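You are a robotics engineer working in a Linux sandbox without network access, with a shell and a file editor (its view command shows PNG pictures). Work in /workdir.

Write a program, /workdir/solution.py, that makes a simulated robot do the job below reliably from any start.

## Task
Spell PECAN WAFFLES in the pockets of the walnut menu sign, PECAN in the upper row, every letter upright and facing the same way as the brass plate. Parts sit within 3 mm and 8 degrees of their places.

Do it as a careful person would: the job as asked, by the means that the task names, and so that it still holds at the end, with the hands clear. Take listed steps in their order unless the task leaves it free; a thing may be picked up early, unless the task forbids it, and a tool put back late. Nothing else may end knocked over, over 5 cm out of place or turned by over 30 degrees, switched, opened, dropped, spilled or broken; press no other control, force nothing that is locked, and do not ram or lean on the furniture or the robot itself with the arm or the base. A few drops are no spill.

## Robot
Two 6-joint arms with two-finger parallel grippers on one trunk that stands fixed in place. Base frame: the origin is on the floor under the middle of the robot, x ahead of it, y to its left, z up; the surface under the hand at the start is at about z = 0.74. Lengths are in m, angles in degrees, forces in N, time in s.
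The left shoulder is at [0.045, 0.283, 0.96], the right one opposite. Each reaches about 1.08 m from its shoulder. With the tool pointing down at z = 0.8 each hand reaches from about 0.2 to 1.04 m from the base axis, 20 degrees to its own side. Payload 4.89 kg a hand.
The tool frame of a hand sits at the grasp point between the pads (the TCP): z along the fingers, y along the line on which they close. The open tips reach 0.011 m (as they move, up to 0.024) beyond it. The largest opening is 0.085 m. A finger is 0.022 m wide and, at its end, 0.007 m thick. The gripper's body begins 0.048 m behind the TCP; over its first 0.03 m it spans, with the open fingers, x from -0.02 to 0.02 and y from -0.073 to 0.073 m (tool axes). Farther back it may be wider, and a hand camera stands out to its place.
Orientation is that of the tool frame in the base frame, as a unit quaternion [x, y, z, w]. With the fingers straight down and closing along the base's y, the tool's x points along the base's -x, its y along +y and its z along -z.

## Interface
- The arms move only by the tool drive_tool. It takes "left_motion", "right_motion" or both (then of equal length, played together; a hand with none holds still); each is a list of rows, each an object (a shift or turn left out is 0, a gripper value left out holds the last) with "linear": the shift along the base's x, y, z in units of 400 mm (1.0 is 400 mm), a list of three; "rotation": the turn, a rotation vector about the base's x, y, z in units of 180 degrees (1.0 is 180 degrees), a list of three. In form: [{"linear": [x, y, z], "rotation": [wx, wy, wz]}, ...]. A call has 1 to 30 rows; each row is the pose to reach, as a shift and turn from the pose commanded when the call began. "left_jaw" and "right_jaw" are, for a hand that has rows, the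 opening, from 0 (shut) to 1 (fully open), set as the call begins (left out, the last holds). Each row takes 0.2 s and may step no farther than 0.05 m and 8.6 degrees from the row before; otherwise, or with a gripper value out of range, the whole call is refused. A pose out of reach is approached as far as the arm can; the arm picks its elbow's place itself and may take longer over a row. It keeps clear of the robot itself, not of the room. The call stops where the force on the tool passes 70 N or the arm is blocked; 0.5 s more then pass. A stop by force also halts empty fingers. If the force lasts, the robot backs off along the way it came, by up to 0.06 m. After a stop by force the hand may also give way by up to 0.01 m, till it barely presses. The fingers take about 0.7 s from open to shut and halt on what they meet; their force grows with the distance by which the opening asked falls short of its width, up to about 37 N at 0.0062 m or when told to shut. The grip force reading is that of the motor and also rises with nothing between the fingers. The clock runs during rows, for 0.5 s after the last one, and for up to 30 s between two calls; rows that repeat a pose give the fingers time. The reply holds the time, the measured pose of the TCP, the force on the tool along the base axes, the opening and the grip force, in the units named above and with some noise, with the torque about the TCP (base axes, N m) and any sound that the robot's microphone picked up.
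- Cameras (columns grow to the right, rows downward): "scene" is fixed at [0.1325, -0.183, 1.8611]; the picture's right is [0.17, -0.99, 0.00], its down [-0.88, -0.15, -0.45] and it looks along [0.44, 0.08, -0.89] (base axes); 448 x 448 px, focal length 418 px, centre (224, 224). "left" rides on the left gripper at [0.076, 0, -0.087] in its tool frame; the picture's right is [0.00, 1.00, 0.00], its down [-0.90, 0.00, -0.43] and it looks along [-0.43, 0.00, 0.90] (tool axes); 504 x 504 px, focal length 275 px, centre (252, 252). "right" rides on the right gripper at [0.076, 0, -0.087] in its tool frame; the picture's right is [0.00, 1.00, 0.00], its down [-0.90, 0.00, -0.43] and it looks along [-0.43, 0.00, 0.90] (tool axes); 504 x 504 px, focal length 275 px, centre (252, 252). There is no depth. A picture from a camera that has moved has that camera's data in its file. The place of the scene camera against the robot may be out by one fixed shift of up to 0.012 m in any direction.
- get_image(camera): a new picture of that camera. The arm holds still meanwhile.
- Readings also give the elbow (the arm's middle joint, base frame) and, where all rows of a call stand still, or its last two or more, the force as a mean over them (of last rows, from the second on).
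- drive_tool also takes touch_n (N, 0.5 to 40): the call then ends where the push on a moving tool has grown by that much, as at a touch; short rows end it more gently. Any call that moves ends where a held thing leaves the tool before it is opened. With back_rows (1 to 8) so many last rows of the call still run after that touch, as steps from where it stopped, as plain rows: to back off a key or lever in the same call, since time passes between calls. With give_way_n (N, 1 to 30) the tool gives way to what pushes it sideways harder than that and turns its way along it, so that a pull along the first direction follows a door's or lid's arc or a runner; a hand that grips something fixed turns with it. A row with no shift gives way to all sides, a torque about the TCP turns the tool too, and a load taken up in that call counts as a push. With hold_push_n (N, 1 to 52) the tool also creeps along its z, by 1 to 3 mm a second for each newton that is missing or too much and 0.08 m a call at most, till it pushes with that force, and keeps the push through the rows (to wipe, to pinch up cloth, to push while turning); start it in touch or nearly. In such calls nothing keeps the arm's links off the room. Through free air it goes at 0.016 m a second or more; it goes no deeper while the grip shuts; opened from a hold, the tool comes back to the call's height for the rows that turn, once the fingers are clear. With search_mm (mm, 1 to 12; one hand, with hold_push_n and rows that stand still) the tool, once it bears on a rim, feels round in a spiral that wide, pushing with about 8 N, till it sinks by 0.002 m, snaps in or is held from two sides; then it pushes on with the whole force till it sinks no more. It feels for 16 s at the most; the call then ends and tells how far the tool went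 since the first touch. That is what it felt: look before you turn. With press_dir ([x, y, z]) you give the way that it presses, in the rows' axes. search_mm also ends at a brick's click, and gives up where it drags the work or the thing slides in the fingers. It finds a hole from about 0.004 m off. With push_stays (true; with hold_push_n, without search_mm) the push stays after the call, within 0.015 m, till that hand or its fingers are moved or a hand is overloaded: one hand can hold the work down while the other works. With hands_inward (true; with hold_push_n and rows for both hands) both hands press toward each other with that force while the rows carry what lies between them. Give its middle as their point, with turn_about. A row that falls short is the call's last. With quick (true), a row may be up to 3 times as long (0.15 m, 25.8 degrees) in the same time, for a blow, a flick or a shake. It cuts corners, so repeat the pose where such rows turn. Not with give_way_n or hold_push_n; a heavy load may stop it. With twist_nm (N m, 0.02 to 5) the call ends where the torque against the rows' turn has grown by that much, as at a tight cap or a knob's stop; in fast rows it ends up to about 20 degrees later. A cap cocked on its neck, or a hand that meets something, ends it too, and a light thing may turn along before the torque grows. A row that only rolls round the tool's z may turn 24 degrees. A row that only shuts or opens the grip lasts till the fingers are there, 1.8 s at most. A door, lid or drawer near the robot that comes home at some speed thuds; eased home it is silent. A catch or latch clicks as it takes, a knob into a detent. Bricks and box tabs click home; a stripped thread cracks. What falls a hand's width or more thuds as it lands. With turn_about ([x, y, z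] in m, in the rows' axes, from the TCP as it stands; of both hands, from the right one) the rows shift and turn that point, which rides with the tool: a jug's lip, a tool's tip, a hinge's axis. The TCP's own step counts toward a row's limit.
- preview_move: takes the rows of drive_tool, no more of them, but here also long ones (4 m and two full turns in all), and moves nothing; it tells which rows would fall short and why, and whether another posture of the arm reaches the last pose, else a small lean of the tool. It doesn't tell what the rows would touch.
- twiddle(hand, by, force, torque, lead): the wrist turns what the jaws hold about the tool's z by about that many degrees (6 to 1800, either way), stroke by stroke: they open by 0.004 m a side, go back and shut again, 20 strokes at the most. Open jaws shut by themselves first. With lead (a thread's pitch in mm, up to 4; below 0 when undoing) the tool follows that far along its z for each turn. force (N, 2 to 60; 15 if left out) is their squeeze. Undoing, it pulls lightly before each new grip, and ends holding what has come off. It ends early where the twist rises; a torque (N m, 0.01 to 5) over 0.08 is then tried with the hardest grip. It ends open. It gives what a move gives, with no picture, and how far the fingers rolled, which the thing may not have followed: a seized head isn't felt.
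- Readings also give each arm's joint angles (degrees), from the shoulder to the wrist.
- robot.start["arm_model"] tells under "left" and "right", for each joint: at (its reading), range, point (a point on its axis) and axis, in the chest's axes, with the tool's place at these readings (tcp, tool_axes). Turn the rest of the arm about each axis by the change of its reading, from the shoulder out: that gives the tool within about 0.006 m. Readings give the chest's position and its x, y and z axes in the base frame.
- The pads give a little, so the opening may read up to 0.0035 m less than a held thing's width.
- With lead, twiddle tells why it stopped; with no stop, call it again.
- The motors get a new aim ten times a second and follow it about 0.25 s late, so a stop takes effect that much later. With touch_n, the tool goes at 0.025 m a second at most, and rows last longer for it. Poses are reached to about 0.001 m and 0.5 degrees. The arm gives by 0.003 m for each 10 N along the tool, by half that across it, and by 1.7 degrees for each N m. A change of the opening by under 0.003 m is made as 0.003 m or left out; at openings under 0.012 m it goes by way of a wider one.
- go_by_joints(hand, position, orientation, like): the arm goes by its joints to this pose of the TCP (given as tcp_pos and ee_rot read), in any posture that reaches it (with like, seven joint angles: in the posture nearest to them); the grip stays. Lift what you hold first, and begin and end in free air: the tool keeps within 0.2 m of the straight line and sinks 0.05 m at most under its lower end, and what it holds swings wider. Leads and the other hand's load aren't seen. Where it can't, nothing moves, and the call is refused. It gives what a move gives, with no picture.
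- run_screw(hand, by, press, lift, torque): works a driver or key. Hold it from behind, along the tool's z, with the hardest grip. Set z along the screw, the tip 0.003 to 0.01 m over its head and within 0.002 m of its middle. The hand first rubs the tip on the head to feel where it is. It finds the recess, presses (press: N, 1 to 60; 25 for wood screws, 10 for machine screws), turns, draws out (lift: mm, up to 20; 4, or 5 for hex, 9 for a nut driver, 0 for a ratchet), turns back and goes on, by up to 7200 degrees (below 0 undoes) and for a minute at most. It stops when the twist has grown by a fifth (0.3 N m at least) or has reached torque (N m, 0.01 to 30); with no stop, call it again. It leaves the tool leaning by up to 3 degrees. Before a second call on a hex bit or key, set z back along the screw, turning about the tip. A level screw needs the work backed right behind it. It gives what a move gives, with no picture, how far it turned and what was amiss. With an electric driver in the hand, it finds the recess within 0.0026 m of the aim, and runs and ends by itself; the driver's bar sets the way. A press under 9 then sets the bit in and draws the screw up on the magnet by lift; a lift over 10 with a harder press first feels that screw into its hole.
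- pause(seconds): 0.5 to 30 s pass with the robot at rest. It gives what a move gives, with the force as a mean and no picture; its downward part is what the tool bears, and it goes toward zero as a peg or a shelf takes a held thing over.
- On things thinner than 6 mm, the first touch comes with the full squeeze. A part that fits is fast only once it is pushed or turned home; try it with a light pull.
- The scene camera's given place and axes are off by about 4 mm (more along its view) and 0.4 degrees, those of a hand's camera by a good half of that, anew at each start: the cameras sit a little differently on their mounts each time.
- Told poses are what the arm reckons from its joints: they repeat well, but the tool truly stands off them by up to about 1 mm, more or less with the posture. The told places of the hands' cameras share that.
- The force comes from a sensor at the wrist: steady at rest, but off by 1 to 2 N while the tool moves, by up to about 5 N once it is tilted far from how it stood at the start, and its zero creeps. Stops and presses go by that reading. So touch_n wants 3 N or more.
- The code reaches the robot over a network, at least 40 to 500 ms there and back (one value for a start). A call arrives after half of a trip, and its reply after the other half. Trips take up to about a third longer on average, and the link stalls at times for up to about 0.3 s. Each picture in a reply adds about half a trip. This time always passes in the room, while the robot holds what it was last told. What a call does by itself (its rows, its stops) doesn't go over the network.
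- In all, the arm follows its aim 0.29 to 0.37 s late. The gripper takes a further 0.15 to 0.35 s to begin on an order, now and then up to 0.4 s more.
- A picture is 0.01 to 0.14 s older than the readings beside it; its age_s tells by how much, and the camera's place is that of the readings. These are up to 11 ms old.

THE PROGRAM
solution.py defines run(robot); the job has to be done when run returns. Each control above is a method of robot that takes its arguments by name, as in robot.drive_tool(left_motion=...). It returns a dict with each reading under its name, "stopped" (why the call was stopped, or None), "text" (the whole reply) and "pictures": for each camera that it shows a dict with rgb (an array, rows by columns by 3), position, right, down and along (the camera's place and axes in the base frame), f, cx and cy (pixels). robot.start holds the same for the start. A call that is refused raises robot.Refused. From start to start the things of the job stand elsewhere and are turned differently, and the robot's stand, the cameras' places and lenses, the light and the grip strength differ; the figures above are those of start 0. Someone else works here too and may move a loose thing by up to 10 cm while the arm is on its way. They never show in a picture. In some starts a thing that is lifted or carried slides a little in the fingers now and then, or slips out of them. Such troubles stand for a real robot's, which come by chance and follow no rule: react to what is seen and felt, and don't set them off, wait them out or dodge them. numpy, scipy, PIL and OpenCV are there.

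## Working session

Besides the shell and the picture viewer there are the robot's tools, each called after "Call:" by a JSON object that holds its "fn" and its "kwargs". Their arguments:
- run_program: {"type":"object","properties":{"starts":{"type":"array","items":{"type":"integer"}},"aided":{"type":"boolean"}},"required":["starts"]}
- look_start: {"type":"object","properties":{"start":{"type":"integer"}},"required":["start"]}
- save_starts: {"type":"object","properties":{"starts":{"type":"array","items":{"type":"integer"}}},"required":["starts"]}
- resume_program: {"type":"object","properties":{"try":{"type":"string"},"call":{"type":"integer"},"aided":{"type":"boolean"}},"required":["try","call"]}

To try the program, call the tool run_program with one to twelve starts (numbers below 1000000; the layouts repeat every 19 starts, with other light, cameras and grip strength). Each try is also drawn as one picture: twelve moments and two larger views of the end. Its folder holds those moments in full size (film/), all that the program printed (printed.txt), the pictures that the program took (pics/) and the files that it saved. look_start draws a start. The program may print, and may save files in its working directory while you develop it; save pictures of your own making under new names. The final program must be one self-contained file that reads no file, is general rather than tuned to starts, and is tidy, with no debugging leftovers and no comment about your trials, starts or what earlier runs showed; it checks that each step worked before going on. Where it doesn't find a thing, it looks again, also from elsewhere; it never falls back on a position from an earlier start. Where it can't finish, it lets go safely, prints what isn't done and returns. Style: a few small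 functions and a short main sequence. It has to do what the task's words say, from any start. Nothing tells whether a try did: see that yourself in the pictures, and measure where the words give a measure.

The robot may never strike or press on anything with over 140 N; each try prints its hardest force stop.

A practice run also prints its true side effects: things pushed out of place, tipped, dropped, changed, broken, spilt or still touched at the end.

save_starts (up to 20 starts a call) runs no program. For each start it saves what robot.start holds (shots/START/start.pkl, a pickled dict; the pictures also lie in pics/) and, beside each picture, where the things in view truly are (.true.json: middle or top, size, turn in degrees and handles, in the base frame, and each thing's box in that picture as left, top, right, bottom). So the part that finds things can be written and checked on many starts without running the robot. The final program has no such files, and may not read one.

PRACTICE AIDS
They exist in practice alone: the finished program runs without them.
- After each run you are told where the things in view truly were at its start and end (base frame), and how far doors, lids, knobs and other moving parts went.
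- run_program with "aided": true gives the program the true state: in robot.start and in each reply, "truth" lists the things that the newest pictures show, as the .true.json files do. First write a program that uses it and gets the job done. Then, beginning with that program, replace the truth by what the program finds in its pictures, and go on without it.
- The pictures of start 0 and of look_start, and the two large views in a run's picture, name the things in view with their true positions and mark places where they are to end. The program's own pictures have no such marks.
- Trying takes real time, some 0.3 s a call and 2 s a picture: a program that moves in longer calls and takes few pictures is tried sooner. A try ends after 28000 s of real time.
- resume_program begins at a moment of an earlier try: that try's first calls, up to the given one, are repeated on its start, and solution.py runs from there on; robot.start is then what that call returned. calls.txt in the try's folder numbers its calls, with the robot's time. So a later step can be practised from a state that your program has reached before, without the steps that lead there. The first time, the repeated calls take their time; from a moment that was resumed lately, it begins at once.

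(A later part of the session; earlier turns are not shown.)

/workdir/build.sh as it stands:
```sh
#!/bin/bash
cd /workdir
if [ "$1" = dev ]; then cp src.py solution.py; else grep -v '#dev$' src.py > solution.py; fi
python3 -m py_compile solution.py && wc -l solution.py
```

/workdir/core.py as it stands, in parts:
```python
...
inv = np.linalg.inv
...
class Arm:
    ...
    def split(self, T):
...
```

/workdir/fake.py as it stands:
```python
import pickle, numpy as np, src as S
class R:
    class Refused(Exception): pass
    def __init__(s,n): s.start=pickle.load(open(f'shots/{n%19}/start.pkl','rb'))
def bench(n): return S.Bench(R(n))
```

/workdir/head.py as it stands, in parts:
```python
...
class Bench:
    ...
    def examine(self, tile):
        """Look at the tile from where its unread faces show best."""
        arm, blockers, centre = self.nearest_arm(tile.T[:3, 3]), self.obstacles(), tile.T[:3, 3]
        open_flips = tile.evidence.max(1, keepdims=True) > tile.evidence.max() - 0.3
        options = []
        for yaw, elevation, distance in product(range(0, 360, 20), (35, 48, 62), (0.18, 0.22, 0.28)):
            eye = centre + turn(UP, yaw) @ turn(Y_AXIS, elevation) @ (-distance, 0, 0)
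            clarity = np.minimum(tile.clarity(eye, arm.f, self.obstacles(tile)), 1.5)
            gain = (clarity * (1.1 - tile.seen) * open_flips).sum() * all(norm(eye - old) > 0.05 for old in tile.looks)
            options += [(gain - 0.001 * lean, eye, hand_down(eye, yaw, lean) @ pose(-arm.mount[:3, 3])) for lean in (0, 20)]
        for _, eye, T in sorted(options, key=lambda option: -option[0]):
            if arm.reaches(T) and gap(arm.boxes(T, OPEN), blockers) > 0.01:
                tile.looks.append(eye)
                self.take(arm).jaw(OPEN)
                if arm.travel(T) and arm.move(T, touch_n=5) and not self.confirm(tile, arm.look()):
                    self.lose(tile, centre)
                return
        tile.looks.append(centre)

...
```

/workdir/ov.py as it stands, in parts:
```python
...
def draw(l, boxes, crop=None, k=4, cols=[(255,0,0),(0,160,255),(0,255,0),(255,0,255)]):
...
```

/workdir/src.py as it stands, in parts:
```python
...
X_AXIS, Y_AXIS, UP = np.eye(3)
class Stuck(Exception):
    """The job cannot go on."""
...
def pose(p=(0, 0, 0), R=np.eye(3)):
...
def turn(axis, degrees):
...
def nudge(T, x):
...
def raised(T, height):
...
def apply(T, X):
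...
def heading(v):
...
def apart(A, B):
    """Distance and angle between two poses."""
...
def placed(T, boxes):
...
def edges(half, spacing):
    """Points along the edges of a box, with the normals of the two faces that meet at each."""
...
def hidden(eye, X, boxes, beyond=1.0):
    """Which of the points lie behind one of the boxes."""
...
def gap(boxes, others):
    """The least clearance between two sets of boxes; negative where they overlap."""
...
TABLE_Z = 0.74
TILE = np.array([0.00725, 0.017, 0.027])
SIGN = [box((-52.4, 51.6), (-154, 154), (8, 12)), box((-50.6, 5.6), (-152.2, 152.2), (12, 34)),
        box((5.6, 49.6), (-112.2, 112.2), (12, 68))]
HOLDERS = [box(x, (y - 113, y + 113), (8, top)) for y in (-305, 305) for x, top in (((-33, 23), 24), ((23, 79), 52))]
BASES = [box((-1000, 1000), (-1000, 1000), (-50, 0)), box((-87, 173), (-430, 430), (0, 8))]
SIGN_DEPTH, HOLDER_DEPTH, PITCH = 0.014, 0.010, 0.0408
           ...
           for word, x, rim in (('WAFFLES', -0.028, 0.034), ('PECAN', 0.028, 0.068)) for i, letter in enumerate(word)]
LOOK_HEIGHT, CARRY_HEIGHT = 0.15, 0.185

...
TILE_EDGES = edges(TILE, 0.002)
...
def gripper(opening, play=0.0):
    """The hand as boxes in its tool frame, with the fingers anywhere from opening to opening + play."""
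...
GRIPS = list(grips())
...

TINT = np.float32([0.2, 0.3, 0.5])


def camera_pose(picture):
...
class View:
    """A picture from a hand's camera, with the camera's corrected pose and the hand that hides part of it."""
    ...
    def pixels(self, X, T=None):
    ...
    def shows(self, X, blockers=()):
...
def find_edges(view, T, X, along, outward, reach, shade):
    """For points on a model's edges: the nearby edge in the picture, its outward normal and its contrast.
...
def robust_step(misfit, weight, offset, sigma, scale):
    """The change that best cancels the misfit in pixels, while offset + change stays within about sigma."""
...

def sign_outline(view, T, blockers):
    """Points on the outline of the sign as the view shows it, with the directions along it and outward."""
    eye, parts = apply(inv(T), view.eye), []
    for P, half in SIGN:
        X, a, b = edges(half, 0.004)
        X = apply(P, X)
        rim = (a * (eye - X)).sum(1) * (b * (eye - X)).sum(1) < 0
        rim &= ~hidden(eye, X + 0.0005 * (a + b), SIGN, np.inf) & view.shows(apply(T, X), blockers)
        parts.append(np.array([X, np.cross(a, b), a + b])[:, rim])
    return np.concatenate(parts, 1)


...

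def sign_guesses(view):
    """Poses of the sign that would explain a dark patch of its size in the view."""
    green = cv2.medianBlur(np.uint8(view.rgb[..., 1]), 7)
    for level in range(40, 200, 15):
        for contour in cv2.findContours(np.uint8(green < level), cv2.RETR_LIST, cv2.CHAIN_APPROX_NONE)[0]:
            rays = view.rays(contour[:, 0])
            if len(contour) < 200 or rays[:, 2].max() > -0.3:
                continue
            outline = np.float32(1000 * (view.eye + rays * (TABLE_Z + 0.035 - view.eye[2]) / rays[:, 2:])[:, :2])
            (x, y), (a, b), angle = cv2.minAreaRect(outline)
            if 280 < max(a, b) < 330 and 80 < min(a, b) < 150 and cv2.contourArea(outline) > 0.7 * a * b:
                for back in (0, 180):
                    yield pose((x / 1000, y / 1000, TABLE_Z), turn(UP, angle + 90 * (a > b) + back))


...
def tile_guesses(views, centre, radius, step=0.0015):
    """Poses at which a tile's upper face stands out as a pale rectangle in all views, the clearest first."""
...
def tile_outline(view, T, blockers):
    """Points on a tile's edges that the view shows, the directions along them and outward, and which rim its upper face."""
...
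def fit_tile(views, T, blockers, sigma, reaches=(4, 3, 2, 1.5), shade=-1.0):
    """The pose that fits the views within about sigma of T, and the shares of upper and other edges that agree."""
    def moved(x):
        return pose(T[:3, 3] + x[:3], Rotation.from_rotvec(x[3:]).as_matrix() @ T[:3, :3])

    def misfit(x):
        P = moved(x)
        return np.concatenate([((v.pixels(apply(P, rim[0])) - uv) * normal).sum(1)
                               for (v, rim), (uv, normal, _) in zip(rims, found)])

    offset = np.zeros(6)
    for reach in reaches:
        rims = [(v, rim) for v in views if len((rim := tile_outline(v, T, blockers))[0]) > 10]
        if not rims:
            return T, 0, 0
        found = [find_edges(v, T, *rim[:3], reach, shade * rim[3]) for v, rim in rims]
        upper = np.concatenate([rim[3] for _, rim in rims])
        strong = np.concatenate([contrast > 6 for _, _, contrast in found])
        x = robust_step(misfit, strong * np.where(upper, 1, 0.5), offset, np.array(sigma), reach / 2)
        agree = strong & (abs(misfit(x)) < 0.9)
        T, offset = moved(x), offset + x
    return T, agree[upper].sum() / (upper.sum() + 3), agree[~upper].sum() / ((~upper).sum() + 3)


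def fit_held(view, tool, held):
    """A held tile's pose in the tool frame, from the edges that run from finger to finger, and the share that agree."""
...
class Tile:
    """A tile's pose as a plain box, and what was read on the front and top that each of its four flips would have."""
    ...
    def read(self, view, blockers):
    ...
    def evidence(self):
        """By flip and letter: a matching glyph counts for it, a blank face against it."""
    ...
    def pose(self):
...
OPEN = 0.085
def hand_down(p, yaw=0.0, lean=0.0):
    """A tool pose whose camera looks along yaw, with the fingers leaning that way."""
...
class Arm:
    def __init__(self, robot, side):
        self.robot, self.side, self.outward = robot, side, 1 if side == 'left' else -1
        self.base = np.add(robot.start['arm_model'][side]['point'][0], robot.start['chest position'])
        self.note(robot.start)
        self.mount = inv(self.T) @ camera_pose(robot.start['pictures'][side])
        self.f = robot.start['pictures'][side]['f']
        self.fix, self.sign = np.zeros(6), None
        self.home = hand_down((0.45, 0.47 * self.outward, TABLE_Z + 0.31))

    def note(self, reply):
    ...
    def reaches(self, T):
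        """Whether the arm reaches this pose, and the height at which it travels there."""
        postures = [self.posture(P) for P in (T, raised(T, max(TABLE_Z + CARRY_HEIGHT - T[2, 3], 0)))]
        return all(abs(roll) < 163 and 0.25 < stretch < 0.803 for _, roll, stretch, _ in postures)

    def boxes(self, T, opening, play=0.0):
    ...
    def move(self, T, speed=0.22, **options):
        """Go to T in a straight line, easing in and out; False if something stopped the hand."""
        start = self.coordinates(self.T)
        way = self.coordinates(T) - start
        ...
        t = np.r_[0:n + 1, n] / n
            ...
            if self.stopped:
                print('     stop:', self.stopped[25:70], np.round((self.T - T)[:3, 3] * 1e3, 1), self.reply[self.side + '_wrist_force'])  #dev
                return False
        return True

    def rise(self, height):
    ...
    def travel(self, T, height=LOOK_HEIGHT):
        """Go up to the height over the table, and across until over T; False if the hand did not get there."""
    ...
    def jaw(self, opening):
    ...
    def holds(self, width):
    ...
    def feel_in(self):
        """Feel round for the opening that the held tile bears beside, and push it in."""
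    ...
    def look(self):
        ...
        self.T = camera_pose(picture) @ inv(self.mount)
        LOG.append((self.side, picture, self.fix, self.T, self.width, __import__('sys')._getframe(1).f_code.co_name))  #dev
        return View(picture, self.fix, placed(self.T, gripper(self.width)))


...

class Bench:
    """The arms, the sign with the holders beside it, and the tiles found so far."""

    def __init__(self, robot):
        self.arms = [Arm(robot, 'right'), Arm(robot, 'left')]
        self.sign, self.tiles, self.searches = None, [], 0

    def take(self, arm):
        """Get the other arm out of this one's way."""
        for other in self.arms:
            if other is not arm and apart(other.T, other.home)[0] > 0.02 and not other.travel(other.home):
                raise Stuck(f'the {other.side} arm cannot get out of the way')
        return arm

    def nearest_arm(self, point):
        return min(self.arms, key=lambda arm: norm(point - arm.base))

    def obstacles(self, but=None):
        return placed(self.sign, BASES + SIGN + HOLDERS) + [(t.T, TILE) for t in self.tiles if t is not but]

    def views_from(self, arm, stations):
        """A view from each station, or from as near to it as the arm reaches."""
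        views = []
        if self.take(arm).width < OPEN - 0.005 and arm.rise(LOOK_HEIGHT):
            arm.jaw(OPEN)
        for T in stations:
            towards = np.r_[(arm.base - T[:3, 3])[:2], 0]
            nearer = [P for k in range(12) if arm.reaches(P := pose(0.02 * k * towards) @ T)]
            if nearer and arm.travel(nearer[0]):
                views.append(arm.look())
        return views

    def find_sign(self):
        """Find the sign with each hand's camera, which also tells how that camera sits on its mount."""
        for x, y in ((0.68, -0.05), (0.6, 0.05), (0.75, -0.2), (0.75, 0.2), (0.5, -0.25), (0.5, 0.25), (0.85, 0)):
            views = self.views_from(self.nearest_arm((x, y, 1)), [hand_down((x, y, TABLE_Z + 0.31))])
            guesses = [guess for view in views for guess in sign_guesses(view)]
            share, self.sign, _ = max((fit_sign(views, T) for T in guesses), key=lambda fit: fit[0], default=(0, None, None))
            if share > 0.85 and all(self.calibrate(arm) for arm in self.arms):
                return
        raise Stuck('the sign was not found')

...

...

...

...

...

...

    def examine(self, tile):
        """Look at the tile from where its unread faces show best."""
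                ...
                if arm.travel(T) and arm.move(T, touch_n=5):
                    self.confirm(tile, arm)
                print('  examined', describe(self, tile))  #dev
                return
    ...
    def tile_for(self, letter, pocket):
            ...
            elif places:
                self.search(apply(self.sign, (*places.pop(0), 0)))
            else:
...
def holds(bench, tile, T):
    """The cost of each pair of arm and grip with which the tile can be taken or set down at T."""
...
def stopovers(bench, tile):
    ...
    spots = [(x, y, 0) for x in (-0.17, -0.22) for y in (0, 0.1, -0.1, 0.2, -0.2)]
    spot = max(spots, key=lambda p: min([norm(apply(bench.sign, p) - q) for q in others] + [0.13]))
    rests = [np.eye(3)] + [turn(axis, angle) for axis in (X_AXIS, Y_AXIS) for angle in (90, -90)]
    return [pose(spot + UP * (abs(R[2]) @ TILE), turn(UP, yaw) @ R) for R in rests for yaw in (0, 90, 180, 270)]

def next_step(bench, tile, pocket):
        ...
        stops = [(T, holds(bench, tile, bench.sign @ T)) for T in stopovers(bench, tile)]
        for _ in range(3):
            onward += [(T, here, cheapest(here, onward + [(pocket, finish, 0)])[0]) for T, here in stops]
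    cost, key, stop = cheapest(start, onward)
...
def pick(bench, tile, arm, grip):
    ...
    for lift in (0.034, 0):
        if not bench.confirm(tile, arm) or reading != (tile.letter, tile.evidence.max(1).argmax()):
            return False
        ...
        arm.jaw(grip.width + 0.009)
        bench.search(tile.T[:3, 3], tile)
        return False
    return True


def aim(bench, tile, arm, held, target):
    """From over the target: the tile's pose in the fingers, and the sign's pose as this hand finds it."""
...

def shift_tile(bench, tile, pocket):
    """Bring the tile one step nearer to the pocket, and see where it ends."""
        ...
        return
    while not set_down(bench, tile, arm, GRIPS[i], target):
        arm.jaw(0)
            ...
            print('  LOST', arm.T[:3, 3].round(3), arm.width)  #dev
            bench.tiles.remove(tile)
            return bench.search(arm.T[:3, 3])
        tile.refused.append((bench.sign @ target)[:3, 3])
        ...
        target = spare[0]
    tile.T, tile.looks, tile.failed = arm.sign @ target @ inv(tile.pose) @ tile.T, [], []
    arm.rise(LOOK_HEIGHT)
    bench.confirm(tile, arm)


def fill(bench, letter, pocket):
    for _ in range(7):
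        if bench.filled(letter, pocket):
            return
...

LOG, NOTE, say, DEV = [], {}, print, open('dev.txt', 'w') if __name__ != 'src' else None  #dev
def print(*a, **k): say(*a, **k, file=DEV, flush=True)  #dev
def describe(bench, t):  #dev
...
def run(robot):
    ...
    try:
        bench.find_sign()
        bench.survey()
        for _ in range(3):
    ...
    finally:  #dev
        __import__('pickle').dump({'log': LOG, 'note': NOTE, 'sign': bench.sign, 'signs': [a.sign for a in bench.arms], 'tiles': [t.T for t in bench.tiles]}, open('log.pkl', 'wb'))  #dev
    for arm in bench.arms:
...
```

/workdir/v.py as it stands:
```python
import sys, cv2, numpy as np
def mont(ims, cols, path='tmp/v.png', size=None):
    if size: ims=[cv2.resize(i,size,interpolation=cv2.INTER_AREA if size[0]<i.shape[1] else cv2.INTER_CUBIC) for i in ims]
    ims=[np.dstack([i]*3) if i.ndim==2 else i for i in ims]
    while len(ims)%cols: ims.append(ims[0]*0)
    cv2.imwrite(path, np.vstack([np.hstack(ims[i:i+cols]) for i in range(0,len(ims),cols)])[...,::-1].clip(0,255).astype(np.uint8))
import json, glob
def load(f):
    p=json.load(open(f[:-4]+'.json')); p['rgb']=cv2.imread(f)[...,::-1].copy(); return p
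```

View /workdir/tmp/v.png

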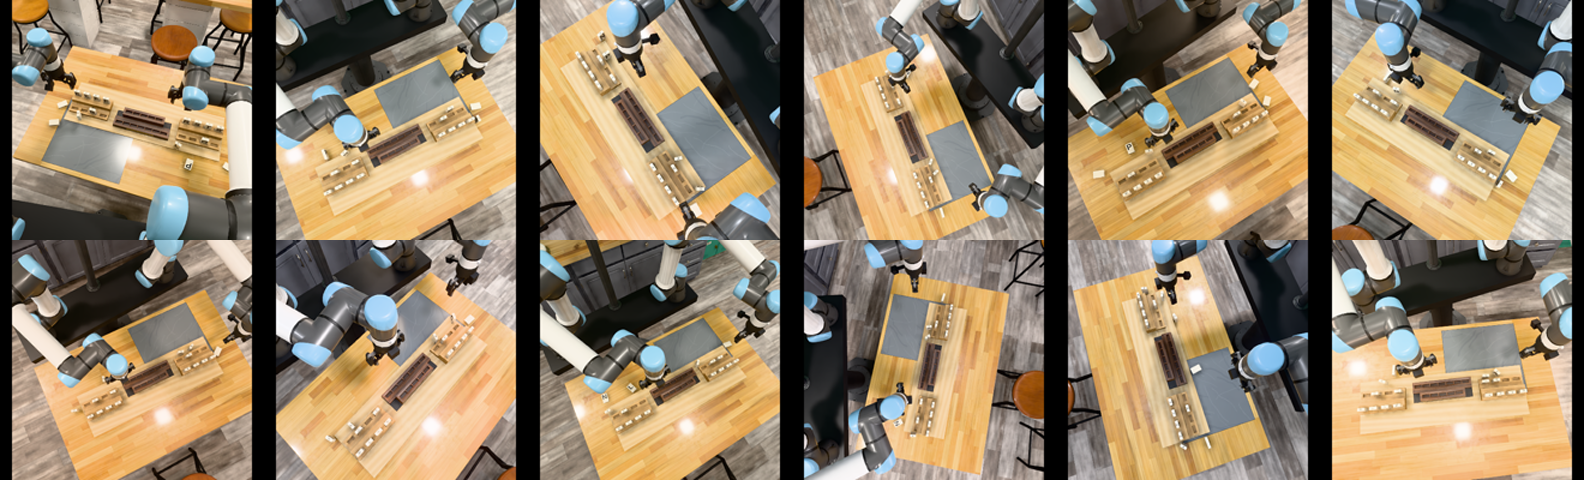

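```bash
cd /workdir && cat > ed.py <<'E'
s=open('/workdir/src.py').read()
def sub(a,b,n=1):
    global s
    assert s.count(a)==n, (s.count(a),a)
    s=s.replace(a,b)
def between(a,b,new):
    global s
    assert s.count(a)==1, (s.count(a),a)
    i=s.index(a); j=s.index(b,i) if b else len(s)
    s=s[:i]+new+s[j:]
def save(): open('/workdir/src.py','w').write(s)
E
cp src.py src_v1.py; python3 - <<'E'
from ed import *
between("def sign_outline(","def sign_guesses",'''def sign_outline(view, T, contents):
    """Points on the outline of the sign as the view shows it, with the directions along it and outward."""
    eye, parts = apply(inv(T), view.eye), []
    for P, half in SIGN:
        X, a, b = edges(half, 0.004)
        X = apply(P, X)
        rim = (a * (eye - X)).sum(1) * (b * (eye - X)).sum(1) < 0
        rim &= ~hidden(eye, X + 0.0005 * (a + b), SIGN + contents, np.inf) & view.shows(apply(T, X))
        parts.append(np.array([X, np.cross(a, b), a + b])[:, rim])
    return np.concatenate(parts, 1)


def fit_sign(views, T, contents, near=False, calibrating=False):
    """The share of the sign's outline that fits the views, the sign's pose and the error of the camera's mount."""
    def moved(x):
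        return nudge(T, np.r_[x[:3], 0, 0, x[3]])

    def misfit(x):
        return np.concatenate([((v.pixels(apply(moved(x), rim[0]), nudge(v.T, x[4:])) - uv) * normal).sum(1)
                               for (v, rim), (uv, normal, _) in zip(rims, found)])

    fix, rims = np.zeros(6), [(v, rim) for v in views if (rim := sign_outline(v, T, contents)).size > 250]
    if not rims:
        return 0, T, fix
    sigma = np.r_[(0.002, 0.002, 1e-6, 0.02) if near else (1, 1, 1e-6, 1), [1e-7] * 6]
    for reach in (6, 3, 2) if near else (14, 10, 7, 5, 3, 2, 2):
        if calibrating:
            sigma[2], sigma[4:] = 0.0005 if reach < 3 else 1e-5, (0.004, 0.004, 0.008, 0.008, 0.008, 0.008)
            for v, _ in rims:
                v.T = nudge(v.told, fix)
        found = [find_edges(v, T, *rim, reach, 1) for v, rim in rims]
        strong = np.concatenate([contrast > 12 for _, _, contrast in found])
        x = robust_step(misfit, strong, calibrating * np.r_[0, 0, T[2, 3] - TABLE_Z, 0, fix], sigma, reach / 3)
        share = np.mean(strong & (abs(misfit(x)) < 1))
        T, fix = moved(x), fix + x[4:]
    return share, T, fix


''')
sub("and the shares of upper and other edges that agree","and the shares of its upper and of all edges that agree")
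sub("agree[~upper].sum() / ((~upper).sum() + 3)","agree.sum() / (len(agree) + 3)")
sub('''        self.fix, self.sign = np.zeros(6), None
        self.home = hand_down((0.45, 0.47 * self.outward, TABLE_Z + 0.31))
''','''        self.fix, self.load = np.zeros(6), None
        self.home = hand_down((0.36, 0.7 * self.outward, TABLE_Z + 0.31))
''')
sub('''        return all(abs(roll) < 163 and 0.25 < stretch < 0.803 for _, roll, stretch, _ in postures)
''','''        apart_from_other = (self.outward * apply(T, [(0, 0, 0), (0, 0, -0.3)])[:, 1] > -0.47).all()
        return apart_from_other and all(abs(roll) < 163 and 0.25 < stretch < 0.803 for _, roll, stretch, _ in postures)
''')
sub('''        return View(picture, self.fix, placed(self.T, gripper(self.width)))
''','''        load = [] if self.load is None else [(self.load, TILE + 0.003)]
        return View(picture, self.fix, placed(self.T, gripper(self.width) + load))
''')
between("class Bench:","    def examine(",'''class Bench:
    """The arms, the board with the holders, the sign that stands loose on it, and the tiles found so far."""

    def __init__(self, robot):
        self.arms = [Arm(robot, 'right'), Arm(robot, 'left')]
        self.board, self.sign, self.tiles, self.searches = None, None, [], 0

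    def take(self, arm):
        """Get the other arm out of this one's way."""
        for other in self.arms:
            if other is not arm and apart(other.T, other.home)[0] > 0.02 and not other.travel(other.home):
                raise Stuck(f'the {other.side} arm cannot get out of the way')
        return arm

    def nearest_arm(self, point):
        return min(self.arms, key=lambda arm: norm(point - arm.base))

    def fixtures(self):
        return placed(self.board, BASES + HOLDERS) + placed(self.sign, SIGN)

    def obstacles(self, but=None):
        return self.fixtures() + [(t.T, TILE) for t in self.tiles if t is not but]

    def tiles_in_sign(self):
        return [t for t in self.tiles if self.ground(t.T[None, :3, 3])[1] == SIGN_DEPTH]

    def contents(self):
        return [(inv(self.sign) @ t.T, TILE + 0.002) for t in self.tiles_in_sign()]

    def views_from(self, arm, stations):
        """A view from each station, or from as near to it as the arm reaches."""
        views = []
        if self.take(arm).load is None and arm.width < OPEN - 0.005 and arm.rise(LOOK_HEIGHT):
            arm.jaw(OPEN)
        for T in stations:
            towards = np.r_[(arm.base - T[:3, 3])[:2], 0]
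            nearer = [P for k in range(12) if arm.reaches(P := pose(0.02 * k * towards) @ T)]
            if nearer and arm.travel(nearer[0]):
                views.append(arm.look())
        return views

    def put_sign(self, T):
        for tile in self.tiles_in_sign():
            tile.T = T @ inv(self.sign) @ tile.T
        self.sign = T

    def find_sign(self, arm):
        """Seek the sign from high above."""
        for x, y in ((0.68, -0.05), (0.6, 0.05), (0.75, -0.2), (0.75, 0.2), (0.5, -0.25), (0.5, 0.25), (0.85, 0)):
            views = self.views_from(arm, [hand_down((x, y, TABLE_Z + 0.31))])
            fits = [fit_sign(views, T, self.contents(), calibrating=not arm.fix.any())
                    for T in [guess for view in views for guess in sign_guesses(view)]]
            share, T, _ = max(fits, key=lambda fit: fit[0], default=(0, None, None))
            print('find', round(share, 2), '#%d' % (len(LOG) - 1))  #dev
            if share > 0.8:
                return self.put_sign(T)
        raise Stuck('the sign was not found')

    def track_sign(self, arm, views):
        share, T, _ = fit_sign(views, self.sign, self.contents(), near=True)
        print('     sign %.2f' % share, np.round((T - self.sign)[:2, 3] * 1e3, 1), round(apart(T, self.sign)[1], 2), 'total', np.round((T - self.board)[:2, 3] * 1e3, 1), '#%d' % (len(LOG) - 1))  #dev
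        SIGNS[len(LOG) - 1] = (self.sign, T, self.contents(), share, arm.load)  #dev
        if share > 0.5:
            self.put_sign(T)
        else:
            self.find_sign(arm)

    def calibrate(self, arm):
        """Measure the sign from all round, which also tells how the hand's camera sits on its mount."""
        aside = -0.03 * arm.outward
        stations = [((0, 0, 0.19), -90, 0), ((0, aside, 0.2), -90, 25), ((0.03, 0, 0.16), 0, 0),
                    ((-0.04, 0, 0.15), 0, 30), ((0, aside, 0.2), 90, 25), ((0, 0, 0.19), 90, 0)]
        views = self.views_from(arm, [self.sign @ hand_down(*station) for station in stations])
        share, T, fix = fit_sign(views, self.sign, [], calibrating=True)
        print('cal', arm.side, round(share, 2), T[:3, 3].round(4), heading(T[:3, 0]).round(2), (fix[:3] * 1e3).round(1))  #dev
        if share < 0.8 or len(views) < 4:
            return False
        self.sign, arm.fix = T, fix
        return True

    def get_bearings(self):
        """Calibrate both cameras on the sign. Where the sign first stands tells where the board lies."""
        for _ in range(4):
            self.find_sign(self.arms[0])
            self.board = self.sign if self.board is None else self.board
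            if all(self.calibrate(arm) for arm in self.arms):
                self.board = self.sign if apart(self.board, self.sign)[0] < 0.012 else self.board
                return
        raise Stuck('the sign could not be measured')

    def ground(self, X):
        """The height of the fixture under each point, and the depth of the pockets in it."""
        top, depth = np.zeros(len(X)), np.zeros(len(X))
        for (P, half), pocket in zip(self.fixtures(), [0] * 2 + [HOLDER_DEPTH] * 4 + [SIGN_DEPTH] * 3):
            over = (abs(apply(inv(P), X)) < half)[:, :2].all(1)
            top[over], depth[over] = P[2, 3] + half[2], pocket
        return top, depth

    def settled(self, T):
        """T levelled and set down on what is under it, or None if the tile does not rest level there."""
        k = abs(T[2, :3]).argmax()
        (top,), (depth,) = self.ground(T[None, :3, 3])
        z = min(np.array([top, top - depth]) + TILE[k], key=lambda z: abs(z - T[2, 3]))
        if abs(T[2, k]) < np.cos(np.radians(4.5)) or abs(z + 0.001 - T[2, 3]) > 0.0045:
            return None
        return pose((*T[:2, 3], z), Rotation.align_vectors([UP], [T[:3, k] * np.sign(T[2, k])])[0].as_matrix() @ T[:3, :3])

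    def possible(self, T):
        """Whether a tile at T would stand in a pocket, or else touch a fixture without sinking into it."""
        (top,), (depth,) = self.ground(T[None, :3, 3])
        row = (self.sign if depth == SIGN_DEPTH else self.board)[:3, 1]
        in_pocket = depth > 0 and abs(T[:3, 1] @ row) > 0.98 and abs(T[2, 3] - TILE[2] + depth - top) < 0.004
        return (in_pocket and abs(T[2, 2]) > 0.98) or -0.003 < gap([(T, TILE)], self.fixtures()) < 0.004

    def measure(self, views, T, blockers):
        """The pose of a tile at about T from several views, or None if there is none."""
        T, upper, overall = fit_tile(views, T, blockers, [0.01] * 3 + [0.05, 0.05, 0.3])
        level = self.settled(T)
        if level is not None:
            T, upper, overall = fit_tile(views, level, blockers, ON_THE_LEVEL, reaches=(2.5, 1.5))
        MEAS.append((T, upper, overall))  #dev
        return T if upper > 0.5 and upper + overall > 1.05 and self.possible(T) else None

    def vacant(self, T, overlap):
        return not self.tiles or gap([(T, TILE)], [(t.T, TILE) for t in self.tiles]) > -overlap

    def stands_out(self, views, T):
        """Whether two views show the upper face of a tile at T where no known tile could pass for it."""
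        face, known = T[None, :3, 3] + UP * (abs(T[2, :3]) @ TILE), [(t.T, TILE + 0.003) for t in self.tiles]
        return sum(view.shows(face, self.fixtures())[0] and not (known and hidden(view.eye, face, known, np.inf)[0])
                   for view in views) >= 2

    def scan(self, views, centre, radius, doubtful=None):
        """Bring the list of tiles up to date from views of the bench around the centre."""
        for tile in list(self.tiles):
            blockers = self.obstacles(tile)
            clear = [view for view in views if view.shows(apply(tile.T, TILE_EDGES[0]), blockers).mean() > 0.5]
            if len(clear) >= 3 or tile is doubtful:
                T = self.measure(views, tile.T, blockers)
                if T is None:
                    print('     gone', describe(self, tile), np.round(MEAS[-1][1:], 2))  #dev
                    self.tiles.remove(tile)
                else:
                    tile.T = T
        for guess in tile_guesses(views, (*centre[:2], self.board[2, 3]), radius):
            T = self.measure(views, guess, self.obstacles()) if self.vacant(guess, 0.008) else None
            if T is not None and self.vacant(T, 0.003) and self.stands_out(views, T):
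                self.tiles.append(Tile(T))
        for tile, view in product(self.tiles, views):
            tile.read(view, self.obstacles(tile))
        print('scan #%d' % (len(LOG) - 1), ' '.join(describe(self, t) for t in self.tiles if norm((t.T[:3, 3] - centre)[:2]) < radius * 1.3))  #dev

    def survey(self):
        """Find the tiles in and around both holders."""
        for side in (1, -1):
            centre = apply(self.board, (-0.03, 0.3 * side, 0))
            places = [(-0.08, 0.08), (0.07, 0.2), (-0.08, 0.27), (0.07, 0.35), (-0.08, 0.45), (0.07, 0.5)]
            stations = [self.board @ hand_down((x, y * side, SCAN_HEIGHT)) for x, y in places]
            self.scan(self.views_from(self.nearest_arm(centre), stations), centre, 0.3)

    def search(self, point, doubtful=None):
        """Look for tiles around a point, from four sides and never twice from the same ones."""
        self.searches += 1
        shifts = [turn(UP, 35 * self.searches + k) @ (0.06, 0.06, 0) for k in (0, 90, 180, 270)]
        stations = [hand_down((*point[:2], TABLE_Z + SCAN_HEIGHT) + shift) for shift in shifts]
        self.scan(self.views_from(self.nearest_arm(point), stations), point, 0.2, doubtful)

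    def inspect(self):
        """Look at what stands in the sign."""
        places = [(-0.12, 0.09), (0.02, 0.12), (0.08, 0.04), (0.08, -0.04), (0.02, -0.12), (-0.12, -0.09)]
        arm = self.nearest_arm(self.sign[:3, 3])
        views = self.views_from(arm, [self.sign @ hand_down((x, y, SCAN_HEIGHT)) for x, y in places])
        self.track_sign(arm, views)
        self.scan(views, self.sign[:3, 3], 0.2)

    def confirm(self, tile, view):
        """Bring a tile's pose up to date from a close view; where it is not found there, search, and return False."""
        blockers = self.obstacles(tile)
        starts = [tile.T] + [pose(turn(UP, angle) @ (0.004, 0, 0)) @ tile.T for angle in (0, 120, 240)]
        fits = [fit_tile([view], T, blockers, ON_THE_LEVEL, (5, 3, 2, 2), shade=0) for T in starts]
        T, upper, overall = max(fits, key=lambda fit: fit[2] - 10 * apart(fit[0], tile.T)[0])
        print('     confirm %.2f/%.2f' % (upper, overall), np.round((T - tile.T)[:2, 3] * 1e3, 1), round(apart(T, tile.T)[1], 1), '#%d' % (len(LOG) - 1))  #dev
        NOTE[len(LOG) - 1] = [tile.T, T]  #dev
        if overall < 0.6:
            self.search(tile.T[:3, 3], tile)
            return False
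        tile.T = T
        tile.read(view, blockers)
        return True

''')
sub("self.confirm(tile, arm)\n","self.confirm(tile, arm.look())\n")
sub("if not bench.confirm(tile, arm) or","if not bench.confirm(tile, arm.look()) or")
sub("self.search(apply(self.sign, (*places.pop(0), 0)))","self.search(apply(self.board, (*places.pop(0), 0)))")
sub("LOOK_HEIGHT, CARRY_HEIGHT = 0.15, 0.185","LOOK_HEIGHT, CARRY_HEIGHT, SCAN_HEIGHT = 0.15, 0.185, 0.21")
sub("TINT = np.float32([0.2, 0.3, 0.5])\n","TINT = np.float32([0.2, 0.3, 0.5])\nON_THE_LEVEL = (0.005, 0.005, 1e-6, 1e-6, 1e-6, 0.1)\n")
sub("norm(apply(bench.sign, p) - q)","norm(apply(bench.board, p) - q)")
sub('''    return [pose(spot + UP * (abs(R[2]) @ TILE), turn(UP, yaw) @ R) for R in rests for yaw in (0, 90, 180, 270)]''',
'''    return [inv(bench.sign) @ bench.board @ pose(spot + UP * (abs(R[2]) @ TILE), turn(UP, yaw) @ R)
            for R in rests for yaw in (0, 90, 180, 270)]''')
sub('''        bench.search(tile.T[:3, 3], tile)
        return False
    return True
''','''        bench.search(tile.T[:3, 3], tile)
        return False
    arm.load = inv(grip.T)
    bench.tiles.remove(tile)
    return True
''')
between("def aim(","def shift_tile",'''def take_aim(bench, arm, into_sign):
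    """From over the target, see where the sign stands and how the tile sits in the fingers."""
    view = arm.look()
    tool = arm.T
    if into_sign:
        bench.track_sign(arm, [view])
    view.hand = placed(tool, gripper(arm.width))
    seen, share = fit_held(view, tool, arm.load)
    NOTE[len(LOG) - 1] = [arm.T @ arm.load, arm.T @ seen]  #dev
    print('     in hand %.2f' % share, np.round((seen - arm.load)[:3, 3] * 1e3, 1), round(apart(seen, arm.load)[1], 1), '#%d' % (len(LOG) - 1))  #dev
    if share > 0.7:
        arm.load = seen


def lower(arm, tool, depth):
    """Go down by feel to the tool pose, at which the tile is so deep in a pocket; True if it got there."""
    def height():
        return arm.T[2, 3] - tool[2, 3]

    if not (arm.move(raised(tool, depth + 0.05)) and arm.move(raised(tool, depth + 0.004), 0.03, touch_n=5)):
        return False
    if depth:
        arm.move(raised(tool, depth - 0.0075), 0.012, give_way_n=1.5)
        print('     give', np.round((arm.T - tool)[:3, 3] * 1e3, 1), arm.reply[arm.side + '_wrist_force'], round(apart(arm.T, tool)[1], 1))  #dev
    arm.move(raised(arm.T, -height() - 0.004), 0.012, touch_n=6)
    print('     down', np.round((arm.T - tool)[:3, 3] * 1e3, 1), arm.reply[arm.side + '_wrist_force'], arm.width, '' if arm.stopped else 'NO TOUCH')  #dev
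    for _ in range(3):
        if 0.005 < height() < depth + 0.004 and arm.width > 0.008:
            arm.feel_in()
            print('     felt', np.round((arm.T - tool)[:3, 3] * 1e3, 1), (arm.stopped or '')[31:70])  #dev
    return height() <= 0.005


def set_down(bench, arm, grip, target):
    """Carry the tile to the target in the sign's frame; True if it was let go there."""
    (_,), (depth,) = bench.ground((bench.sign @ target)[None, :3, 3])
    for _ in range(3):
        if not (arm.travel(bench.sign @ target @ inv(arm.load), CARRY_HEIGHT) and arm.holds(grip.width)):
            return False
        take_aim(bench, arm, depth > 0)
        tool = bench.sign @ target @ inv(arm.load)
        if arm.travel(tool, CARRY_HEIGHT) and lower(arm, tool, depth) and arm.holds(grip.width):
            arm.jaw(grip.width + 0.009)
            arm.load = None
            return True
    return False


''')
sub("while not set_down(bench, tile, arm, GRIPS[i], target):","while not set_down(bench, arm, GRIPS[i], target):")
sub("            bench.tiles.remove(tile)\n            return bench.search(arm.T[:3, 3])","            arm.load = None\n            return bench.search(arm.T[:3, 3])")
sub('''arm.sign @ target @ inv(tile.pose) @ tile.T, [], []
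    arm.rise(LOOK_HEIGHT)
    bench.confirm(tile, arm)
''','''bench.sign @ target @ inv(tile.pose) @ tile.T, [], []
    bench.tiles.append(tile)
    arm.rise(LOOK_HEIGHT + 0.02)
    view = arm.look()
    if target is pocket:
        bench.track_sign(arm, [view])
    bench.confirm(tile, view)
''')
sub("LOG, NOTE, say, DEV = [], {}, print,","LOG, NOTE, SIGNS, MEAS, say, DEV = [], {}, {}, [], print,")
sub("'signs': [a.sign for a in bench.arms]","'signs': SIGNS, 'board': bench.board")
sub("LOG.append((self.side, picture, ","LOG.append((self.side, dict(picture, rgb=cv2.imencode('.webp', np.asarray(picture['rgb']), [cv2.IMWRITE_WEBP_QUALITY, 101])[1]), ")
sub("                print('     stop:', self.stopped[25:70]","                if 'as much as was asked' not in self.stopped or speed > 0.02: print('     stop:', self.stopped[25:100]")
sub("for _ in range(7):\n        if bench.filled","for _ in range(5):\n        if bench.filled")
sub("        bench.find_sign()\n","        bench.get_bearings()\n")
sub("        for _ in range(3):\n            for letter","        for _ in range(1):\n            for letter")
save()
E
./build.sh dev
python3 - <<'E'
s=open('/workdir/ov.py').read()
s+='''
def log(run):
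    d=pickle.load(open(f'runs/{run}/log.pkl','rb'))
    for l in d['log']:
        if l[1]['rgb'].ndim<3: l[1]['rgb']=cv2.imdecode(l[1]['rgb'],1)
    return d
def show(d,idx,k=1,crop=None,cols=3):
    mont([draw(d['log'][i],[(T,S.TILE) for T in d['note'].get(i,[])],crop,k) for i in idx],cols)
'''
open('/workdir/ov.py','w').write(s)
E
cat t5.py | head -20; cat t6.py | head -30
```

```text
976 solution.py
from core import *; from v import *; import pickle
RUNS=['006_start19','006_start22']+['007_start%d'%s for s in (20,24,27,32,37)]
if __name__=='__main__':
  for r in RUNS:
    L=pickle.load(open(f'runs/{r}/log.pkl','rb'))
    S=spot_sign(View(L['pics'][0][2]))[0][0]
    for side in ('right','left'):
        V=[View(p[2]) for p in L['pics'] if p[0]==side and p[1]=='cal']
        S1,fix,sup,med=fit_sign(V,S,np.zeros(6),True)
        per=[]
        for v in V:
            v.T=nudge(v.told,fix)
            X,al,out=silhouette(apply(inv(S1),v.T[:3,3]),SIGN)
            uv,n,g=find_edges(v,apply(S1,X),al@S1[:3,:3].T,out@S1[:3,:3].T,3,1)
            e=((uv-v.pixels(apply(S1,X)))*n).sum(1); ok=v.shows(uv)&(g>12); per.append('%.2f/%d'%(np.median(abs(e[ok])),ok.sum()))
        print(r,side,S1[:3,3].round(4),heading(S1[:3,0]).round(2),(fix[:3]*1e3).round(1),np.degrees(fix[3:]).round(2),round(sup,2),*per)
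from tiles import *; from v import *; import pickle,time,sys
from t5 import RUNS
def data(r):
    L=pickle.load(open(f'runs/{r}/log.pkl','rb'))
    S=spot_sign(View(L['pics'][0][2]))[0][0]; out={}
    for side in ('right','left'):
        S1,fix,sup,med=fit_sign([View(p[2]) for p in L['pics'] if p[0]==side and p[1]=='cal'],S,np.zeros(6),True)
        out[side]=(S1,fix,[View(p[2],fix) for p in L['pics'] if p[0]==side and p[1]=='survey'],[(View(p[2],fix),p[3]) for p in L['pics'] if p[0]==side and p[1]=='close'])
    T={}
    for t in L['truth'].values():
        if 'tile' in t['name'] and not any(np.linalg.norm(np.subtract(t['centre'],k))<.005 for k in T): T[tuple(t['centre'])]=t
    return out,list(T.values())
if __name__=='__main__':
  for r in RUNS:
    D,T=data(r)
    for side,sg in (('right',-1),('left',1)):
        S,fix,V,_=D[side]; t0=time.time()
        H=sorted(sweep(V,apply(S,np.array([-.04,sg*.3,0])),.3,np.arange(.755,.85,.004)),key=lambda h:-h[0])
        mine=[t for t in T if (apply(inv(S),np.array(t['centre']))[1]>0)==(sg>0)]
        o=[];used=set()
        for t in mine:
            d=[np.linalg.norm(h[1][:3,3]-t['centre']) for h in H]; k=int(np.argmin(d)); used.add(k)
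            o.append('%s:%.2f/%.0f'%(t['name'][7],H[k][0],d[k]*1e3))
        print(r[4:],side[0],'%.1fs'%(time.time()-t0),*o,'| false',len(H)-len(used),[round(float(h[0]),2) for k,h in enumerate(H) if k not in used][:3])
```

```bash
cd /workdir && cat > t26.py <<'E'
import pickle, time, numpy as np, src as S, fake
RUNS=['006_start19','006_start22']+['007_start%d'%s for s in (20,24,27,32,37)]
def prep(r):
    L=pickle.load(open(f'runs/{r}/log.pkl','rb')); b=fake.bench(int(r.split('start')[1])); V={}
    mk=lambda p,fix: S.View(p[2],fix,S.placed(p[3],S.gripper(.085)))
    v=mk(L['pics'][0],np.zeros(6))
    sh,T,_=max((S.fit_sign([v],T,[],calibrating=True) for T in list(S.sign_guesses(v))),key=lambda f:f[0]); T0=T
    for side in ('right','left'):
        s2,T,fix=S.fit_sign([mk(p,np.zeros(6)) for p in L['pics'] if p[0]==side and p[1]=='cal'],T,[],calibrating=True)
        V[side]=[mk(p,fix) for p in L['pics'] if p[0]==side and p[1]=='survey']
    print(r,'find %.2f cal %.2f first-vs-cal %.1fmm'%(sh,s2,1e3*S.apart(T,T0)[0]))
    b.sign=b.board=T
    return b,V
if __name__=='__main__':
  for r in RUNS:
    b,V=prep(r); t=time.time()
    for side,sg in (('left',1),('right',-1)): b.scan(V[side],S.apply(b.board,(-.03,.3*sg,0)),.3)
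    print(len(b.tiles),'%.0fs'%(time.time()-t))
E
python3 t26.py | cut -c1-200
```

```text
006_start19 find 0.99 cal 0.97 first-vs-cal 1.7mm
scan #-1 a_(-5,473,7) B(-14,277,41) a_(-124,470,7) A(-56,343,35) E(58,333,69) F(58,277,69) E(58,389,69) F(59,221,69)
scan #-1 P=(-144,-283,7) a_(-105,-478,7) O(-12,-333,41) T(61,-332,69) L(-73,-206,35) S(60,-276,69) W(61,-389,69) R(60,-220,69)
16 15s
006_start22 find 0.99 cal 0.98 first-vs-cal 0.9mm
scan #-1 A(-54,252,35) B(-15,277,41) a_(8,484,7) C(-59,413,35) E(57,389,69) F(57,277,69) F(58,221,69) E(57,333,69)
scan #-1 N(-83,-446,27) P(-51,-341,35) O(-13,-333,41) L(-12,-222,41) W(60,-389,69) S(60,-277,69) T(60,-333,69) R(60,-221,69)
16 14s
007_start20 find 1.00 cal 0.92 first-vs-cal 1.6mm
scan #-1 B(-14,277,41) a_(2,482,7) C(-45,337,35) a(68,443,27) E(59,333,69) F(58,277,69) E(59,389,69)
scan #-1 p<(-122,-352,17) L(-11,-221,41) n(-80,-254,35) O(-12,-333,41) W(61,-389,69) T(61,-333,69) S(61,-277,69) R(60,-221,69)
15 11s
007_start24 find 0.91 cal 0.96 first-vs-cal 5.0mm
scan #-1 B(-14,276,41) A(-14,333,41) a_(-75,459,7) C(-54,193,35) E(58,333,69) E(58,389,69) F(58,277,69) f=(-43,50,45,tilt7)
scan #-1 f=(-43,50,45,tilt7) P(-57,-416,35) L=(-124,-241,7) O(-12,-333,41) N=(-146,-409,7) T(61,-333,69) S(60,-277,69) W(61,-389,69) R(60,-221,69)
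16 12s
007_start27 find 0.99 cal 0.96 first-vs-cal 1.0mm
scan #-1 B(-14,277,41) A(-56,249,35) C>(-2,471,17) A(-52,184,35) E(59,389,69) E(59,333,69) F(59,277,69) F(59,221,69)
scan #-1 P(-23,-429,35) O(-14,-333,41) L(-14,-221,41) N=(-131,-386,7) T(58,-333,69) S(58,-277,69) W(58,-389,69) R(58,-221,69)
16 13s
007_start32 find 0.99 cal 0.98 first-vs-cal 3.3mm
scan #-1 B(-15,277,41) c>(-59,472,17) a(63,448,27) F(58,276,69) E(58,333,69) E(58,389,69) F(58,221,69) a_(-122,91,7)
scan #-1 O(-13,-334,41) L(20,-449,27) W(59,-390,69) P(-69,-376,35) T(59,-333,69) S(60,-278,69) n(-100,-227,27)
15 13s
007_start37 find 0.98 cal 0.98 first-vs-cal 1.5mm
scan #-1 B(-13,277,41) A(-55,288,35) C(-13,221,41) A(-42,228,35) F(59,277,69) E(59,389,69) E(59,333,69)
scan #-1 P<(-129,-245,17) L(-12,-221,41) N(-71,-298,35) O(-13,-333,41) T(60,-333,69) W(59,-390,69) S(60,-277,69) R(60,-221,69)
15 13s
```

```bash
cd /workdir && cat > t27.py <<'E'
from t26 import *
from ov import mont
for r,side,y in (('007_start20','left',.221),('007_start24','left',.221),('007_start32','right',-.221),('007_start37','left',.221)):
    b,V=prep(r); v=V[side]
    print(np.round([S.apply(np.linalg.inv(b.board),x.eye) for x in v],2).tolist())
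    b.scan(v,S.apply(b.board,(-.03,.3*np.sign(y),0)),.3)
    T=b.board@S.pose((.059,y,.069))
    M=b.measure(v,T,b.obstacles()); print(M is not None,S.MEAS[-1][1:],b.stands_out(v,T),[int(x.shows(S.raised(T,.027)[None,:3,3])[0]) for x in v])
    print([(S.describe(b,t)[0],*np.round((b.measure(v,t.T,b.obstacles(t)) is None,*S.MEAS[-1][1:]),2)[1:].tolist()) for t in b.tiles])
E
python3 t27.py | cut -c1-260
```

```text
007_start20 find 1.00 cal 0.92 first-vs-cal 1.6mm
[[-0.17, 0.1, 0.29], [-0.05, 0.27, 0.3], [-0.17, 0.27, 0.3], [-0.17, 0.44, 0.3], [-0.03, 0.44, 0.3]]
scan #-1 B(-14,277,41) a_(2,482,7) C(-45,337,35) a(68,443,27) E(59,333,69) F(58,277,69) E(59,389,69)
False (np.float64(0.4827586206896552), np.float64(0.5720524017467249)) True [0, 1, 1, 0, 0]
[('B', 0.52, 0.64), ('a', 0.77, 0.79), ('C', 0.79, 0.75), ('a', 0.88, 0.93), ('E', 0.57, 0.59), ('F', 0.55, 0.66), ('E', 0.6, 0.64)]
007_start24 find 0.91 cal 0.96 first-vs-cal 5.0mm
[[-0.17, 0.1, 0.3], [-0.05, 0.27, 0.3], [-0.17, 0.27, 0.3], [-0.17, 0.44, 0.3], [-0.03, 0.44, 0.3]]
scan #-1 B(-14,276,41) A(-14,333,41) a_(-75,459,7) C(-54,193,35) E(58,333,69) E(58,389,69) F(58,277,69) f=(-43,50,45,tilt7)
True (np.float64(0.9107142857142857), np.float64(0.7806122448979592)) False [0, 1, 0, 0, 0]
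[('B', 0.85, 0.8), ('A', 0.85, 0.78), ('a', 0.99, 0.94), ('C', 0.87, 0.71), ('E', 0.97, 0.8), ('E', 0.97, 0.85), ('F', 0.97, 0.81), ('f', 0.57, 0.56)]
007_start32 find 0.99 cal 0.98 first-vs-cal 3.3mm
[[-0.18, -0.1, 0.3], [-0.06, -0.27, 0.3], [-0.18, -0.27, 0.3], [-0.18, -0.44, 0.3], [-0.04, -0.44, 0.3]]
scan #-1 O(-13,-334,41) L(20,-449,27) W(59,-390,69) P(-69,-376,35) T(59,-333,69) S(60,-278,69) n(-100,-227,27)
True (np.float64(0.9523809523809523), np.float64(0.7574257425742574)) False [0, 1, 0, 0, 0]
[('O', 0.93, 0.85), ('L', 0.88, 0.75), ('W', 0.83, 0.73), ('P', 0.94, 0.88), ('T', 0.84, 0.77), ('S', 0.93, 0.87), ('n', 0.76, 0.69)]
007_start37 find 0.98 cal 0.98 first-vs-cal 1.5mm
[[-0.18, 0.1, 0.3], [-0.06, 0.27, 0.3], [-0.18, 0.27, 0.3], [-0.18, 0.44, 0.3], [-0.04, 0.44, 0.3]]
scan #-1 B(-13,277,41) A(-55,288,35) C(-13,221,41) A(-42,228,35) F(59,277,69) E(59,389,69) E(59,333,69)
True (np.float64(0.7441860465116279), np.float64(0.49794238683127573)) True [0, 1, 1, 0, 0]
[('B', 0.83, 0.77), ('A', 0.91, 0.78), ('C', 0.8, 0.72), ('A', 0.88, 0.75), ('F', 0.83, 0.7), ('E', 0.8, 0.68), ('E', 0.74, 0.6)]
```

```bash
cd /workdir && cat > t28.py <<'E'
from t26 import *
from numpy.linalg import inv, norm
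def feats(views,T,blockers):
    A=[]
    for v in views:
        X,al,out,up=S.tile_outline(v,T,blockers)
        if len(X)<=10: continue
        uv,n,c=S.find_edges(v,T,X,al,out,1.5,-1.0*up)
        e=((v.pixels(S.apply(T,X))-uv)*n).sum(1)
        ray=S.apply(inv(T),v.eye)-X; ray/=norm(ray,axis=1,keepdims=True)
        A.append(np.c_[(c>6)&(abs(e)<.9),up,(out*ray).sum(1)<0.0,c])
    a,u,s,c=np.concatenate(A).T; a,u,s=a>0,u>0,s>0
    f=lambda m:a[m].sum()/(m.sum()+3)
    return f(u),f(a|~a),f(u&s),f(s),np.median(c[u&s]) if (u&s).any() else 0
rows=[]
for r in RUNS:
    b,V=prep(r); L=pickle.load(open(f'runs/{r}/log.pkl','rb'))
    tr=np.array([t['centre'] for t in L['truth'].values() if 'tile' in t['name']])
    for side,sg in (('left',1),('right',-1)):
      for v in (V[side],V[side][:3],V[side][2:]):
        b.tiles=[]
        for g in S.tile_guesses(v,S.apply(b.board,(-.03,.3*sg,0)),.3):
            if not b.vacant(g,.008): continue
            b.measure(v,g,b.obstacles()); T,u,o=S.MEAS[-1]
            if u==0 or not(b.vacant(T,.003) and b.possible(T) and b.stands_out(v,T)): continue
            true=norm(tr-T[:3,3],axis=1).min()<.004
            t=S.Tile(T)
            for x in v: t.read(x,b.obstacles())
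            rows.append((true,*feats(v,T,b.obstacles()),t.evidence.max(),np.degrees(np.arccos(min(1,abs(T[2,:3]).max()))),int(r[-2:]),*S.apply(inv(b.board),T[:3,3])*1e3))
            if true: b.tiles.append(t)
rows=np.array(rows); np.save('tmp/rows.npy',rows)
np.set_printoptions(suppress=True,precision=2,linewidth=150)
P,N=rows[rows[:,0]>0],rows[rows[:,0]==0]
print(len(P),len(N),'upper all upsil sil contrast evid tilt')
print(P[np.argsort(P[:,3]+P[:,4])[:10],1:]); print(N[np.argsort(-N[:,3]-N[:,4])[:12],1:])
E
python3 t28.py | tail -24
```

```text
007_start37 find 0.98 cal 0.98 first-vs-cal 1.5mm
285 113 upper all upsil sil contrast evid tilt
[[   0.38    0.52    0.26    0.44   13.72    0.74    0.     37.     57.48  220.94   69.  ]
 [   0.49    0.58    0.45    0.53    8.21    0.84    0.     20.     58.36  220.9    69.  ]
 [   0.66    0.71    0.39    0.65   26.49    1.      0.     24.     60.64 -331.79   69.  ]
 [   0.58    0.59    0.48    0.58   17.47    0.8     0.     20.     58.59  332.58   69.  ]
 [   0.7     0.67    0.48    0.6    25.43    1.03    0.     24.     60.51 -332.53   69.  ]
 [   0.81    0.66    0.63    0.49   46.46    0.8     0.     37.    -12.77  221.2    41.  ]
 [   0.57    0.67    0.52    0.62    8.4     0.85    0.     20.     58.6   220.83   69.  ]
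 [   0.74    0.68    0.48    0.67   28.79    0.87    0.     27.     58.53  332.49   69.  ]
 [   0.64    0.63    0.52    0.64   30.04    0.77    0.     20.     58.78  332.32   69.  ]
 [   0.49    0.66    0.45    0.71   62.09    0.66    0.     20.    -14.25  276.56   41.  ]]
[[  0.62   0.53   0.74   0.54  15.43   0.     1.86  24.    24.88 435.29  28.78]
 [  0.54   0.39   0.74   0.46  15.69  -0.     0.    22.   -42.01 -57.62  61.  ]
 [  0.54   0.39   0.74   0.46  15.69  -0.     0.    22.   -42.01 -57.62  61.  ]
 [  0.53   0.44   0.7    0.49  16.42   0.     0.    37.   -43.04 -87.32  61.  ]
 [  0.53   0.44   0.7    0.49  16.42   0.     0.    37.   -43.04 -87.32  61.  ]
 [  0.56   0.41   0.71   0.46  18.05   0.     0.    37.   -36.58 -46.73  47.  ]
 [  0.56   0.41   0.71   0.46  18.05   0.     0.    37.   -36.58 -46.73  47.  ]
 [  0.74   0.32   0.73   0.31  58.52   0.11   7.71  32.    -8.49  50.65  62.03]
 [  0.74   0.32   0.73   0.31  58.52   0.11   7.71  32.    -8.49  50.65  62.03]
 [  0.42   0.38   0.58   0.45   9.88   0.     0.    27.   -43.9  -59.02  61.  ]
 [  0.35   0.37   0.59   0.44  15.93   0.     0.    20.   -32.48 -44.83  47.  ]
 [  0.35   0.37   0.59   0.44  15.93   0.     0.    20.   -32.48 -44.83  47.  ]]
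```

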